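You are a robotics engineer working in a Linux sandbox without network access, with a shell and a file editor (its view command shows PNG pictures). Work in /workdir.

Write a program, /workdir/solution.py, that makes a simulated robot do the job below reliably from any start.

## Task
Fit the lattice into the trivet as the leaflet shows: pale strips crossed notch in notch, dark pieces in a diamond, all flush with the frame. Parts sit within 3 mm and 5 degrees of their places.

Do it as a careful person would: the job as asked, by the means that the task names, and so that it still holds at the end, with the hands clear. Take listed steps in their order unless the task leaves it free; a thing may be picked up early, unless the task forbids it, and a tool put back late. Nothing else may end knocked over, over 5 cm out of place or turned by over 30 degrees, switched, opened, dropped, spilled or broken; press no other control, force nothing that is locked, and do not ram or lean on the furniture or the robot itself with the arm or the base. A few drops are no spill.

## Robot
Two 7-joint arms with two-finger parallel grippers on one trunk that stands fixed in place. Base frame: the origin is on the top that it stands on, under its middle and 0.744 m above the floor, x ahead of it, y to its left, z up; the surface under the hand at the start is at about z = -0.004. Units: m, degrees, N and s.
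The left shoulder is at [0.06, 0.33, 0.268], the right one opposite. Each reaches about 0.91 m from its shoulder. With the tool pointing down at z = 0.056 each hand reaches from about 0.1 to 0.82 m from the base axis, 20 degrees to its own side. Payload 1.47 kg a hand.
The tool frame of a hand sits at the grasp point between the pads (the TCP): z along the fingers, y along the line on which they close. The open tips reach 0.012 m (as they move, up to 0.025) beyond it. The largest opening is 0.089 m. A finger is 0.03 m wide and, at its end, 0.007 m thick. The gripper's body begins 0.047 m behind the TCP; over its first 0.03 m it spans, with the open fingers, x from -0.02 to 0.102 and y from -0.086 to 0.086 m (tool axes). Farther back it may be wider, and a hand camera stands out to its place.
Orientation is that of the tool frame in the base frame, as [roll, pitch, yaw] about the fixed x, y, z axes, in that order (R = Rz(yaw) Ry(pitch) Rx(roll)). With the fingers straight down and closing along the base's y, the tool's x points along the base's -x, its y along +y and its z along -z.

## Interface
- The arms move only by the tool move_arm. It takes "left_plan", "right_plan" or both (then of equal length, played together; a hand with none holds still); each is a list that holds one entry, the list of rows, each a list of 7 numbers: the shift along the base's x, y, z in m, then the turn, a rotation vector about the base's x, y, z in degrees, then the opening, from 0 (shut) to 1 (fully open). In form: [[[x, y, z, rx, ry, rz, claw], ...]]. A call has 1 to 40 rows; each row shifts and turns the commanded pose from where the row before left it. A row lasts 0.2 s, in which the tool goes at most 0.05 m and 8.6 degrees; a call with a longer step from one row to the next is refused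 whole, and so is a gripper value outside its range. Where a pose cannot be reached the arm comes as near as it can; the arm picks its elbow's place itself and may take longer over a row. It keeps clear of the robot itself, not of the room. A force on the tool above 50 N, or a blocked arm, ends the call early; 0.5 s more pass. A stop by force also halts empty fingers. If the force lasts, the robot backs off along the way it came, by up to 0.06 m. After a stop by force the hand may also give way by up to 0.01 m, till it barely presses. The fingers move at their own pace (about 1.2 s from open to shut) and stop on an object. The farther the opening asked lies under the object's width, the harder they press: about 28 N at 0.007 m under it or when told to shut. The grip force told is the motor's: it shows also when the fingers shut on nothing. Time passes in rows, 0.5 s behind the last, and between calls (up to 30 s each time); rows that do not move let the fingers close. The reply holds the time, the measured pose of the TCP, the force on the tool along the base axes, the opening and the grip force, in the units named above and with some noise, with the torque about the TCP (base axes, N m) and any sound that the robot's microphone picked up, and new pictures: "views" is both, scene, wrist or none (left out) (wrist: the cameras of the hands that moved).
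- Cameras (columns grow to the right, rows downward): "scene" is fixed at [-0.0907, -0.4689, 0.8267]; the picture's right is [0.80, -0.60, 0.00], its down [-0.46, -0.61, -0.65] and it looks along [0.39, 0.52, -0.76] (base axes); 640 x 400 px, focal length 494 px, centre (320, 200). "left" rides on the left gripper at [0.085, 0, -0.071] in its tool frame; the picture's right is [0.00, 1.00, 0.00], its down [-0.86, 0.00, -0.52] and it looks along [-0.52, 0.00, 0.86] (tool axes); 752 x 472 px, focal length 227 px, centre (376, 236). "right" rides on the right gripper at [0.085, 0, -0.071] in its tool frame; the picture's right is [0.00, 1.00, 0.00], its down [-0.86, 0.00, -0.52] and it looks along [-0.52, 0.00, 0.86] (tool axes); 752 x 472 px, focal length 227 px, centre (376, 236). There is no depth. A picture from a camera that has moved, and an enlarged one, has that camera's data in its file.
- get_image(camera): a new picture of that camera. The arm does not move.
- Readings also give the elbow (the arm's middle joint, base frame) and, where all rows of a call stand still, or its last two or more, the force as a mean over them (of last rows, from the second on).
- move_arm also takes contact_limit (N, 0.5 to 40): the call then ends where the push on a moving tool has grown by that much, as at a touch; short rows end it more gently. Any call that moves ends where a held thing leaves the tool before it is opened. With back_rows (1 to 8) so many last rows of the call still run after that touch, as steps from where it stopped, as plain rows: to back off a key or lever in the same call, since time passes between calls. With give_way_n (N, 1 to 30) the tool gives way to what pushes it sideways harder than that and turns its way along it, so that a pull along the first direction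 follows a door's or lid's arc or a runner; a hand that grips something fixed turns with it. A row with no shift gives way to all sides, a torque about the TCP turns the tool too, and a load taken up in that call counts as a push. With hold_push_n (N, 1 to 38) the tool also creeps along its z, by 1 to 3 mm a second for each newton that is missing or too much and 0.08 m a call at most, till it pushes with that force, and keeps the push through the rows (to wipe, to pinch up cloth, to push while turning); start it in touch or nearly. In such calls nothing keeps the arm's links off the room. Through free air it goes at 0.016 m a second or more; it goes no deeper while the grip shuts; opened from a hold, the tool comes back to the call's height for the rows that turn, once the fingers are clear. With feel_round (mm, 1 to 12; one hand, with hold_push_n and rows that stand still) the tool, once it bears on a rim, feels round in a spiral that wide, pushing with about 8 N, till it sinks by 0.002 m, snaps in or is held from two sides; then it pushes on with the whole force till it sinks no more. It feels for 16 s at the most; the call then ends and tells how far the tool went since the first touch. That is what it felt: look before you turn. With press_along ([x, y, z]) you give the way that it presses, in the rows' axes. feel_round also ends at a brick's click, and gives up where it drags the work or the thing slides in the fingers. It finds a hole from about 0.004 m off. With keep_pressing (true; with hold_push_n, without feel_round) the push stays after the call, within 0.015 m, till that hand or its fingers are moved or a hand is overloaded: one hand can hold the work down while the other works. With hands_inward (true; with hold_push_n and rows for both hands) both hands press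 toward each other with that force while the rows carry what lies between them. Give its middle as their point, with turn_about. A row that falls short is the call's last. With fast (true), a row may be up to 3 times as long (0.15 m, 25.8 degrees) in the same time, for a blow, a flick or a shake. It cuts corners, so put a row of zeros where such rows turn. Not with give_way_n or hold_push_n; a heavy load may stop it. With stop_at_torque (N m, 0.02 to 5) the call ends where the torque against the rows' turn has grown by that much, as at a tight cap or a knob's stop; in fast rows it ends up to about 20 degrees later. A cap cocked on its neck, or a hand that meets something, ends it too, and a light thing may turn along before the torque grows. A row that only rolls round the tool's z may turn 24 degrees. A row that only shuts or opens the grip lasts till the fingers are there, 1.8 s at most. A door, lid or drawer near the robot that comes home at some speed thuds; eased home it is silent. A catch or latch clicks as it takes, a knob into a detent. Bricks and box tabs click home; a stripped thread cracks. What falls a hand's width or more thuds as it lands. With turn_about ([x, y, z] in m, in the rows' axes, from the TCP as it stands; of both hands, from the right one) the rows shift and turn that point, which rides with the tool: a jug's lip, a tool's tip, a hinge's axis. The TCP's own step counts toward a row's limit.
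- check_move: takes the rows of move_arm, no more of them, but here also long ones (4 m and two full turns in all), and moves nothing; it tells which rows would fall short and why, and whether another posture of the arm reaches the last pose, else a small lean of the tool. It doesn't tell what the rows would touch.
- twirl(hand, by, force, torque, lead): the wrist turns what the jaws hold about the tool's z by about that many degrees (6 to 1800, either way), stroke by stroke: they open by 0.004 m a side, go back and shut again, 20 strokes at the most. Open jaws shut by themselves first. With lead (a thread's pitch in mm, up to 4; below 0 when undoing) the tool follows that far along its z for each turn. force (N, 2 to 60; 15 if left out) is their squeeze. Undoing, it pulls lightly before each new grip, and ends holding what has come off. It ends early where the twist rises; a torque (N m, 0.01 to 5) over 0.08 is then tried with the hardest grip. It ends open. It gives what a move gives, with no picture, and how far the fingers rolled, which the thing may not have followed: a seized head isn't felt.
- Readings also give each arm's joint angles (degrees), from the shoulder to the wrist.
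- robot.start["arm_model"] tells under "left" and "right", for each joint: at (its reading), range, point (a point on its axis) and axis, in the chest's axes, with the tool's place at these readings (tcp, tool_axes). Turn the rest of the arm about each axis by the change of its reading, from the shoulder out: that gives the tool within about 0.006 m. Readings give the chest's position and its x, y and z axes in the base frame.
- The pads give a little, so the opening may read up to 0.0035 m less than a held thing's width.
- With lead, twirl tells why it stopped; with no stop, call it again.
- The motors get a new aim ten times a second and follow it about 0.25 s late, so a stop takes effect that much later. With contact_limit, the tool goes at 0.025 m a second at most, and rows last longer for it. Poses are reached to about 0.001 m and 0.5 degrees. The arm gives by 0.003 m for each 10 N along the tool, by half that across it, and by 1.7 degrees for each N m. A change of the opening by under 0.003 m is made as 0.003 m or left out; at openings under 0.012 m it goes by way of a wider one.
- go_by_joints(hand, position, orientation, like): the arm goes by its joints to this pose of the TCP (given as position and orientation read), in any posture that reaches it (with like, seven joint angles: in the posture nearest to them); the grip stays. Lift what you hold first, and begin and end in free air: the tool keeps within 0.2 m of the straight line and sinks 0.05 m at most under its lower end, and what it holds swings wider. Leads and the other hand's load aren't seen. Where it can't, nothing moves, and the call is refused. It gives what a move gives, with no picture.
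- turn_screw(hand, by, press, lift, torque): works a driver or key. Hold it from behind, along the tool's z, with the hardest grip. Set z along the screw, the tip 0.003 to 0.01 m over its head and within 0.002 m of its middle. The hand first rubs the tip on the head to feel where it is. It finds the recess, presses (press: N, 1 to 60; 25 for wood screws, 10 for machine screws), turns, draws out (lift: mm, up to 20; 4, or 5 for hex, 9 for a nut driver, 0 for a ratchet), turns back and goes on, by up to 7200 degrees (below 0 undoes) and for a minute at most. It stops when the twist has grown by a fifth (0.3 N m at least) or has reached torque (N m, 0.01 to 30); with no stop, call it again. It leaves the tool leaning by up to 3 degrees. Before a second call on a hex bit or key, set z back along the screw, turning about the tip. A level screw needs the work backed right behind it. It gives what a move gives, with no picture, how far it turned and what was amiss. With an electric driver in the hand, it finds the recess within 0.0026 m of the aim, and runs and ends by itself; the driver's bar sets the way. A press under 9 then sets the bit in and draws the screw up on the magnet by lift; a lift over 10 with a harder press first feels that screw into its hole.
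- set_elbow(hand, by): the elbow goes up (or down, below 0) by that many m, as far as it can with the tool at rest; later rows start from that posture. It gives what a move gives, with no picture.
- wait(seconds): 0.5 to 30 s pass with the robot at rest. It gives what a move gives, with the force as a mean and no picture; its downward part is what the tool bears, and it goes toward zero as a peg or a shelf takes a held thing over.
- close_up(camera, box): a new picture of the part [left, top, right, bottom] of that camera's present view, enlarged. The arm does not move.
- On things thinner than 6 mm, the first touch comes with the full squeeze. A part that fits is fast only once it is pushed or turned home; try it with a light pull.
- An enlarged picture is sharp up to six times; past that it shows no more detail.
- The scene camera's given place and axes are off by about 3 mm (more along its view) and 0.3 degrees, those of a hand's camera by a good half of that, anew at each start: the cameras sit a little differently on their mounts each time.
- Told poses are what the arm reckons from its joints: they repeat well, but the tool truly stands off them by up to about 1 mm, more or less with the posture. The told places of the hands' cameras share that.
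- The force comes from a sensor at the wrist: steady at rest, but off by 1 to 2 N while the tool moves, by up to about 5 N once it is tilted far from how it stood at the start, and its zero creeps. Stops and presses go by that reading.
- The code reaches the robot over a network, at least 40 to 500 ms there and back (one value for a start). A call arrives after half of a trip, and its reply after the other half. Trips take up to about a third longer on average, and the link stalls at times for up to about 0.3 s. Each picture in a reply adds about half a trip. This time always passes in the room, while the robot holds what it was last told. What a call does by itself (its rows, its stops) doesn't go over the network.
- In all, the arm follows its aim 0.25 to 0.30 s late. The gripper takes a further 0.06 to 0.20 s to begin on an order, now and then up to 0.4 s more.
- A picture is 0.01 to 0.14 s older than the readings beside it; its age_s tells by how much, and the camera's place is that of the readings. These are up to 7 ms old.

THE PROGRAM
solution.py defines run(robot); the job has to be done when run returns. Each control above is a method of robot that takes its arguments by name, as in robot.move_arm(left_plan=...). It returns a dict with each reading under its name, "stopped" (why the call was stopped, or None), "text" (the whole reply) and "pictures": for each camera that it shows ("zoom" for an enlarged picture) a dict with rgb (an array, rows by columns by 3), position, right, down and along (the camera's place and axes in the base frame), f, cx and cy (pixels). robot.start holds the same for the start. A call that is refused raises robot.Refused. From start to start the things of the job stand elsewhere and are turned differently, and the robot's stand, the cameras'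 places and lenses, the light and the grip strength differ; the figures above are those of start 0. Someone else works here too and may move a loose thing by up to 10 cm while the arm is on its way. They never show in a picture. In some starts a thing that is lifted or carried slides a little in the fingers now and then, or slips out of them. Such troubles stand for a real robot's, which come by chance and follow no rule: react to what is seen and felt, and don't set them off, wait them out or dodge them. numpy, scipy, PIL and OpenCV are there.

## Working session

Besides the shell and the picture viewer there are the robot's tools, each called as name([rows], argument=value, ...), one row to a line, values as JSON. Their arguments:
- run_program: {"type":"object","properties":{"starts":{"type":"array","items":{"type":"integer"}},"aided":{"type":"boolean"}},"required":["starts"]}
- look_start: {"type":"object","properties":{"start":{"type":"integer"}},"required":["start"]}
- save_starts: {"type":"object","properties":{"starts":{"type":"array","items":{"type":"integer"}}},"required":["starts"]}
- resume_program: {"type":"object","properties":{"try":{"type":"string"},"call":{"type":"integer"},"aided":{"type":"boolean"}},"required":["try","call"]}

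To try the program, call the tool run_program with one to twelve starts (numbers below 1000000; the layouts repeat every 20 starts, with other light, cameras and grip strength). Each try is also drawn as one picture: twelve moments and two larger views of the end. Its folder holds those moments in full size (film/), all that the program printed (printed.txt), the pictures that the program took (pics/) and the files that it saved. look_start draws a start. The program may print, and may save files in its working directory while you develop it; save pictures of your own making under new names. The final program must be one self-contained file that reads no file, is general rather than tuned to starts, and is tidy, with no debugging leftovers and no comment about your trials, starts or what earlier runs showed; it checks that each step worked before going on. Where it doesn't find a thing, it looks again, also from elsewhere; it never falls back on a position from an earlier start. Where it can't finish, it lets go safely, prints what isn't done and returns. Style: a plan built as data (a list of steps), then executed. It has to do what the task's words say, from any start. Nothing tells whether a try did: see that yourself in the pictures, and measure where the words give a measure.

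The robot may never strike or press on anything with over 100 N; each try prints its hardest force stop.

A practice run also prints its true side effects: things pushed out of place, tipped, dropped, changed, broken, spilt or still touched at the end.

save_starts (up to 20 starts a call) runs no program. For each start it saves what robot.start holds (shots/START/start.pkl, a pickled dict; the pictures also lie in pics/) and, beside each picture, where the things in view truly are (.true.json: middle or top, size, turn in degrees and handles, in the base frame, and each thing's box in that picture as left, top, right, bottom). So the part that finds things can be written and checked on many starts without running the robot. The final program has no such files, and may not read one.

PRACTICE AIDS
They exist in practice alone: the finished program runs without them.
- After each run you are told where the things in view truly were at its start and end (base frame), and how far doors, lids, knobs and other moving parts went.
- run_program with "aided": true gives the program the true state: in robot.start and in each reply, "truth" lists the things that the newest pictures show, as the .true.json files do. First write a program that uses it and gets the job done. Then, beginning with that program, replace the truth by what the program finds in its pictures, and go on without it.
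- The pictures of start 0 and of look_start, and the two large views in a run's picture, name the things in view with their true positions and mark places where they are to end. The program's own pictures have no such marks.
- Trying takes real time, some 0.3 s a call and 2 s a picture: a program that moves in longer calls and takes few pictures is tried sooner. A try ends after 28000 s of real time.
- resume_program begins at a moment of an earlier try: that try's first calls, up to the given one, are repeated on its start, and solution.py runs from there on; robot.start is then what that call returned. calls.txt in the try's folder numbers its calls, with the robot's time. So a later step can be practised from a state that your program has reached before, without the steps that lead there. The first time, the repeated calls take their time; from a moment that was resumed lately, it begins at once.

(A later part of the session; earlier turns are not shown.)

View /tmp/end_a.png

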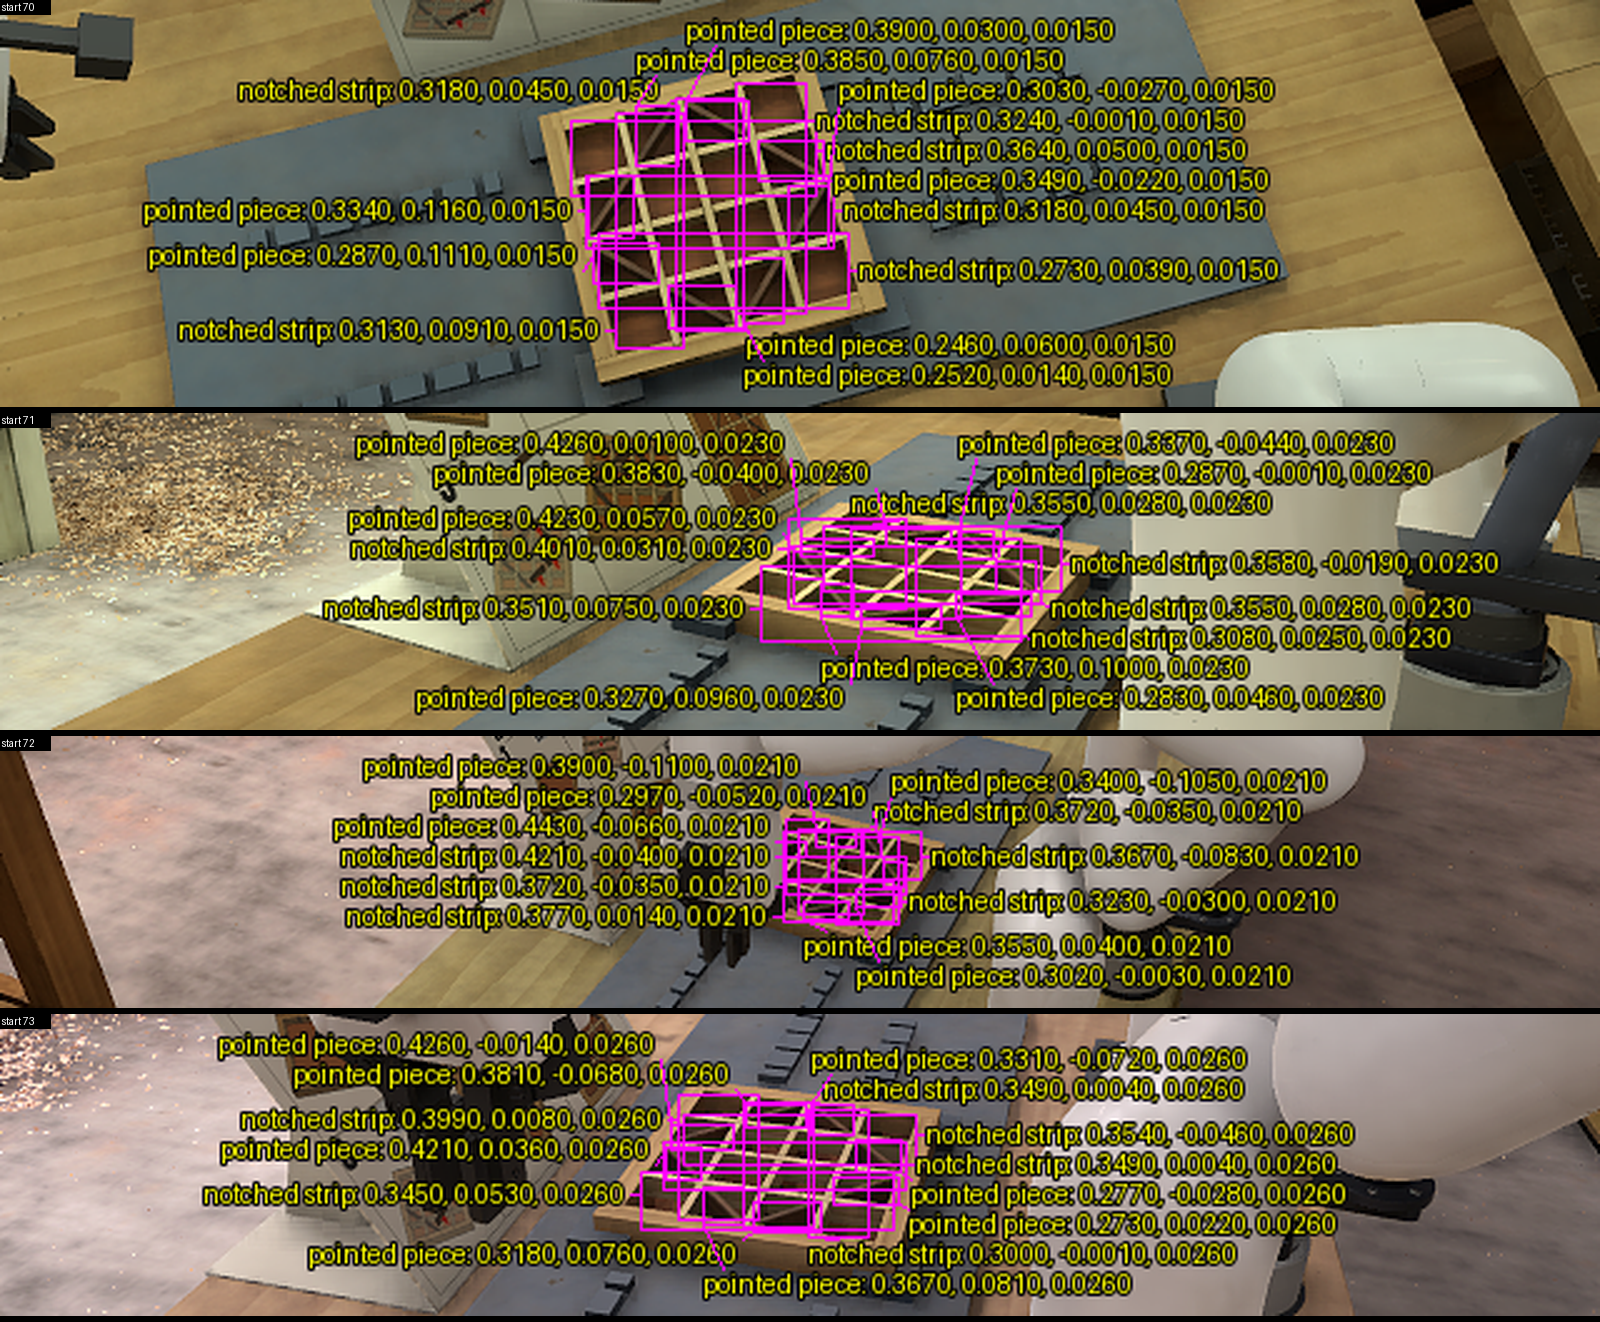

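View /tmp/end_b.png

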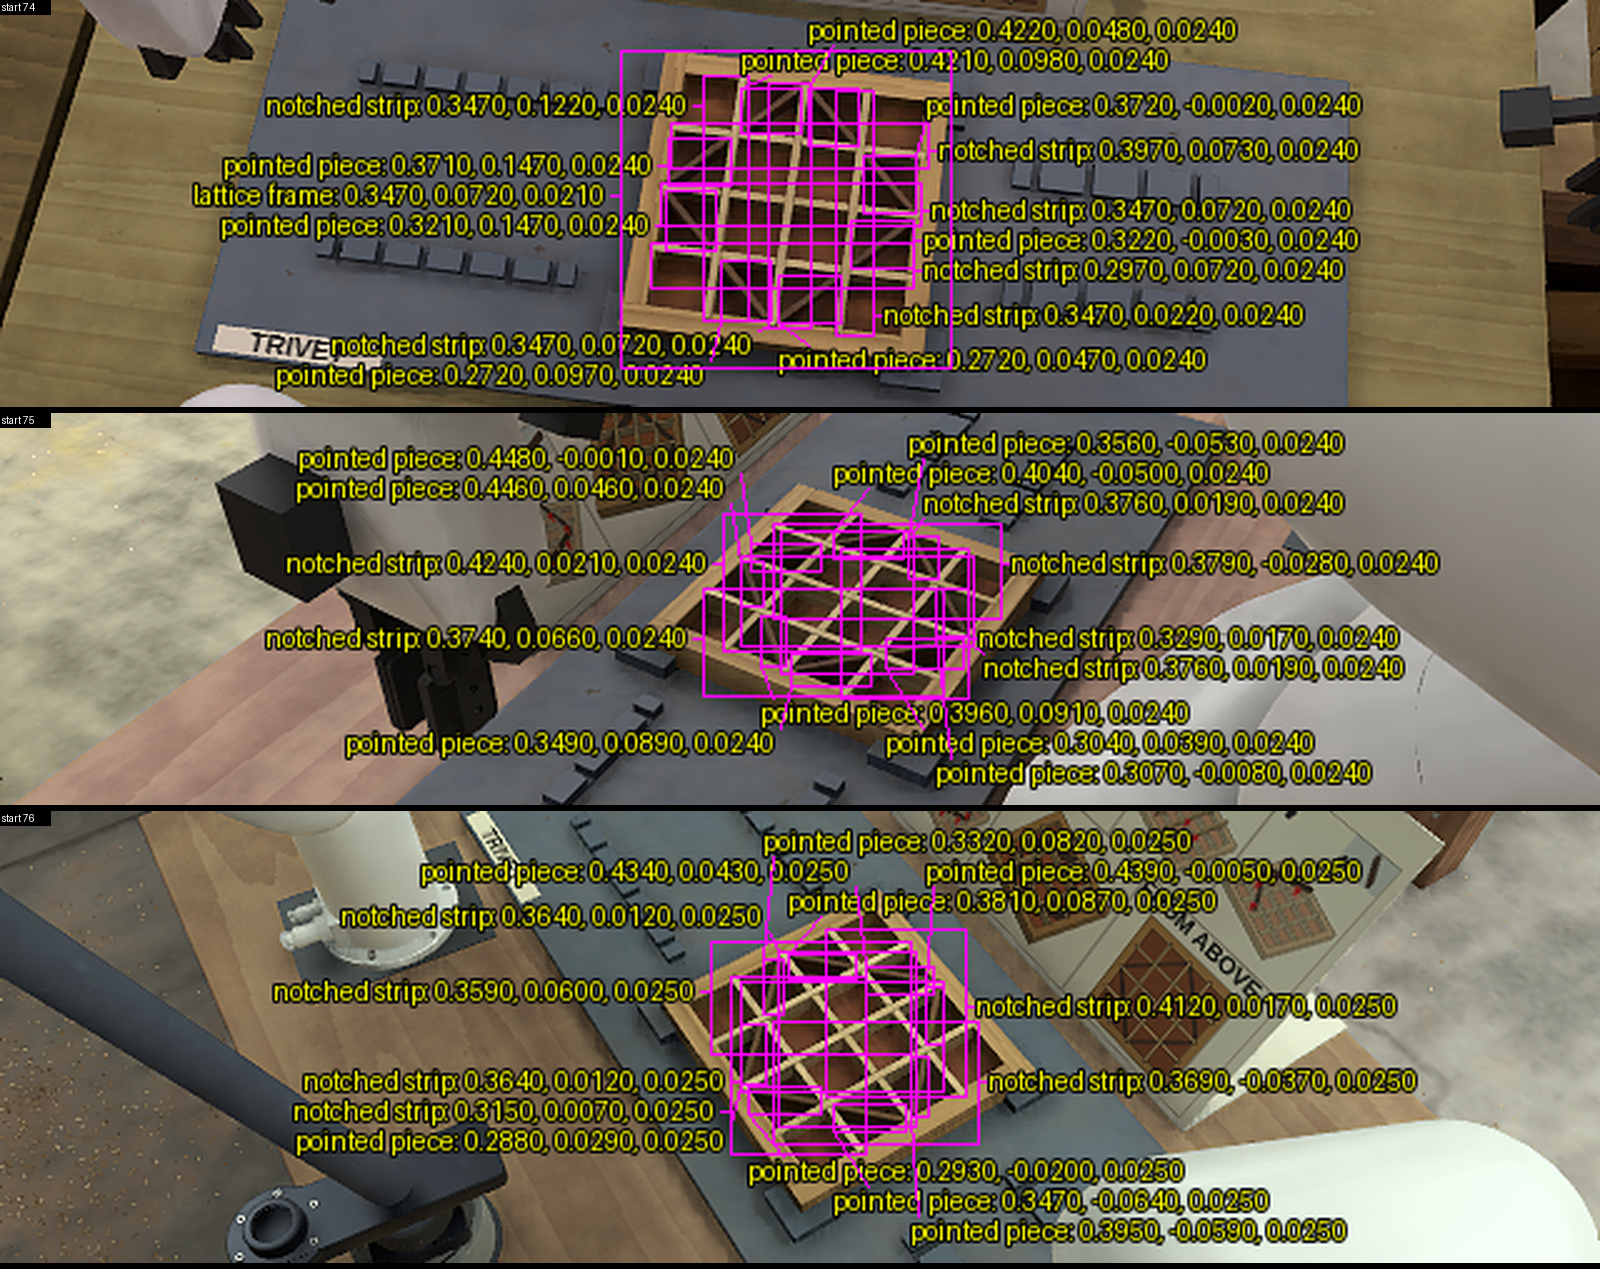

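View /tmp/end_c.png

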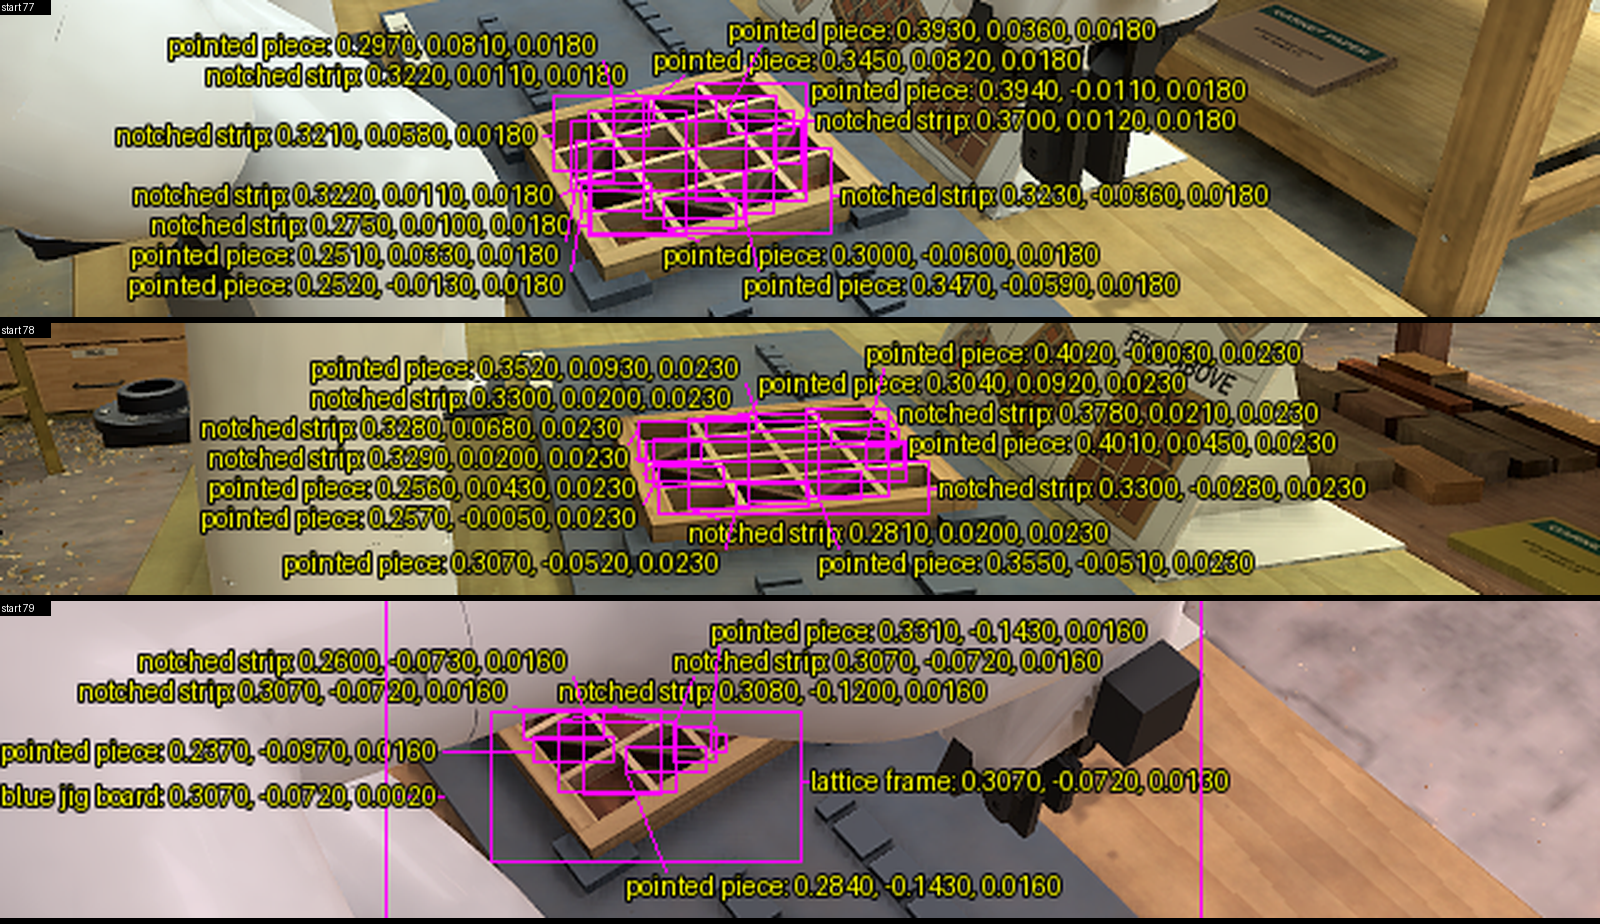

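```bash
cd /workdir && python3 - <<'EOF'
import numpy as np
data={
70:"318 45 318 45 324 -1 364 50 273 39 313 91 390 30 385 76 303 -27 349 -22 334 116 287 111 246 60 252 14",
71:"355 28 355 28 401 31 351 75 358 -19 308 25 426 10 383 -40 423 57 337 -44 287 -1 373 100 327 96 283 46",
72:"372 -35 372 -35 421 -40 377 14 367 -83 323 -30 390 -110 297 -52 443 -66 340 -105 355 40 302 -3",
73:"349 4 349 4 399 8 345 53 354 -46 300 -1 426 -14 381 -68 421 36 318 76 331 -72 277 -28 273 22 367 81",
74:"347 72 347 72 347 122 397 73 297 72 347 22 422 48 421 98 372 -2 371 147 321 147 322 -3 272 47 272 97",
75:"376 19 376 19 424 21 374 66 379 -28 329 17 448 -1 446 46 356 -53 404 -50 396 91 349 89 304 39 307 -8",
76:"364 12 364 12 359 60 412 17 369 -37 315 7 332 82 434 43 439 -5 381 87 288 29 293 -20 347 -64 395 -59",
77:"322 11 322 11 321 58 275 10 370 12 323 -36 297 81 393 36 345 82 394 -11 251 33 252 -13 300 -60 347 -59",
78:"330 20 329 20 328 68 378 21 330 -28 281 20 352 93 402 -3 304 92 401 45 256 43 257 -5 307 -52 355 -51",
79:"307 -72 307 -72 260 -73 308 -120 331 -143 237 -97 284 -143"}
zi=np.array([0,48,-48,48j,-48j]+[sx*a+1j*sy*b for a,b in ((72.1,24),(24,72.1)) for sx in (-1,1) for sy in (-1,1)])
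for s,t in data.items():
    P=np.array(t.split(),float).reshape(-1,2); z=P[:,0]+1j*P[:,1]; z-=z[0]
    m=zi[abs(z[:,None]-zi).argmin(1)]; A=np.column_stack([m,np.ones(len(m))]); k=np.linalg.lstsq(A,z,rcond=None)[0]
    print(s,len(z),'parts, distinct seats',len(set(m))+1,'size %.3f worst %.1f mm'%(abs(k[0]),abs(z-A@k).max()))
EOF
md5sum solution.py; grep -nE "open\(|print\(|truth|imwrite|\.save|pickle" solution.py
```

```text
70 14 parts, distinct seats 14 size 0.965 worst 0.9 mm
71 14 parts, distinct seats 14 size 0.973 worst 0.7 mm
72 12 parts, distinct seats 12 size 1.016 worst 0.8 mm
73 14 parts, distinct seats 14 size 1.035 worst 0.8 mm
74 14 parts, distinct seats 14 size 1.038 worst 0.6 mm
75 14 parts, distinct seats 14 size 0.983 worst 0.8 mm
76 14 parts, distinct seats 14 size 1.017 worst 0.5 mm
77 14 parts, distinct seats 14 size 0.982 worst 0.8 mm
78 14 parts, distinct seats 14 size 1.003 worst 0.8 mm
79 7 parts, distinct seats 7 size 0.980 worst 0.7 mm
72cec33605e97979c56acf3f405545cd  solution.py
1308:    def bring_into_open(self, hand, part, grip):
1541:            self.bring_into_open(hand, part, grip)
1587:        print("Not done:", ", ".join(step.name for step in plan if step not in job.done), f"({trouble})")
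```

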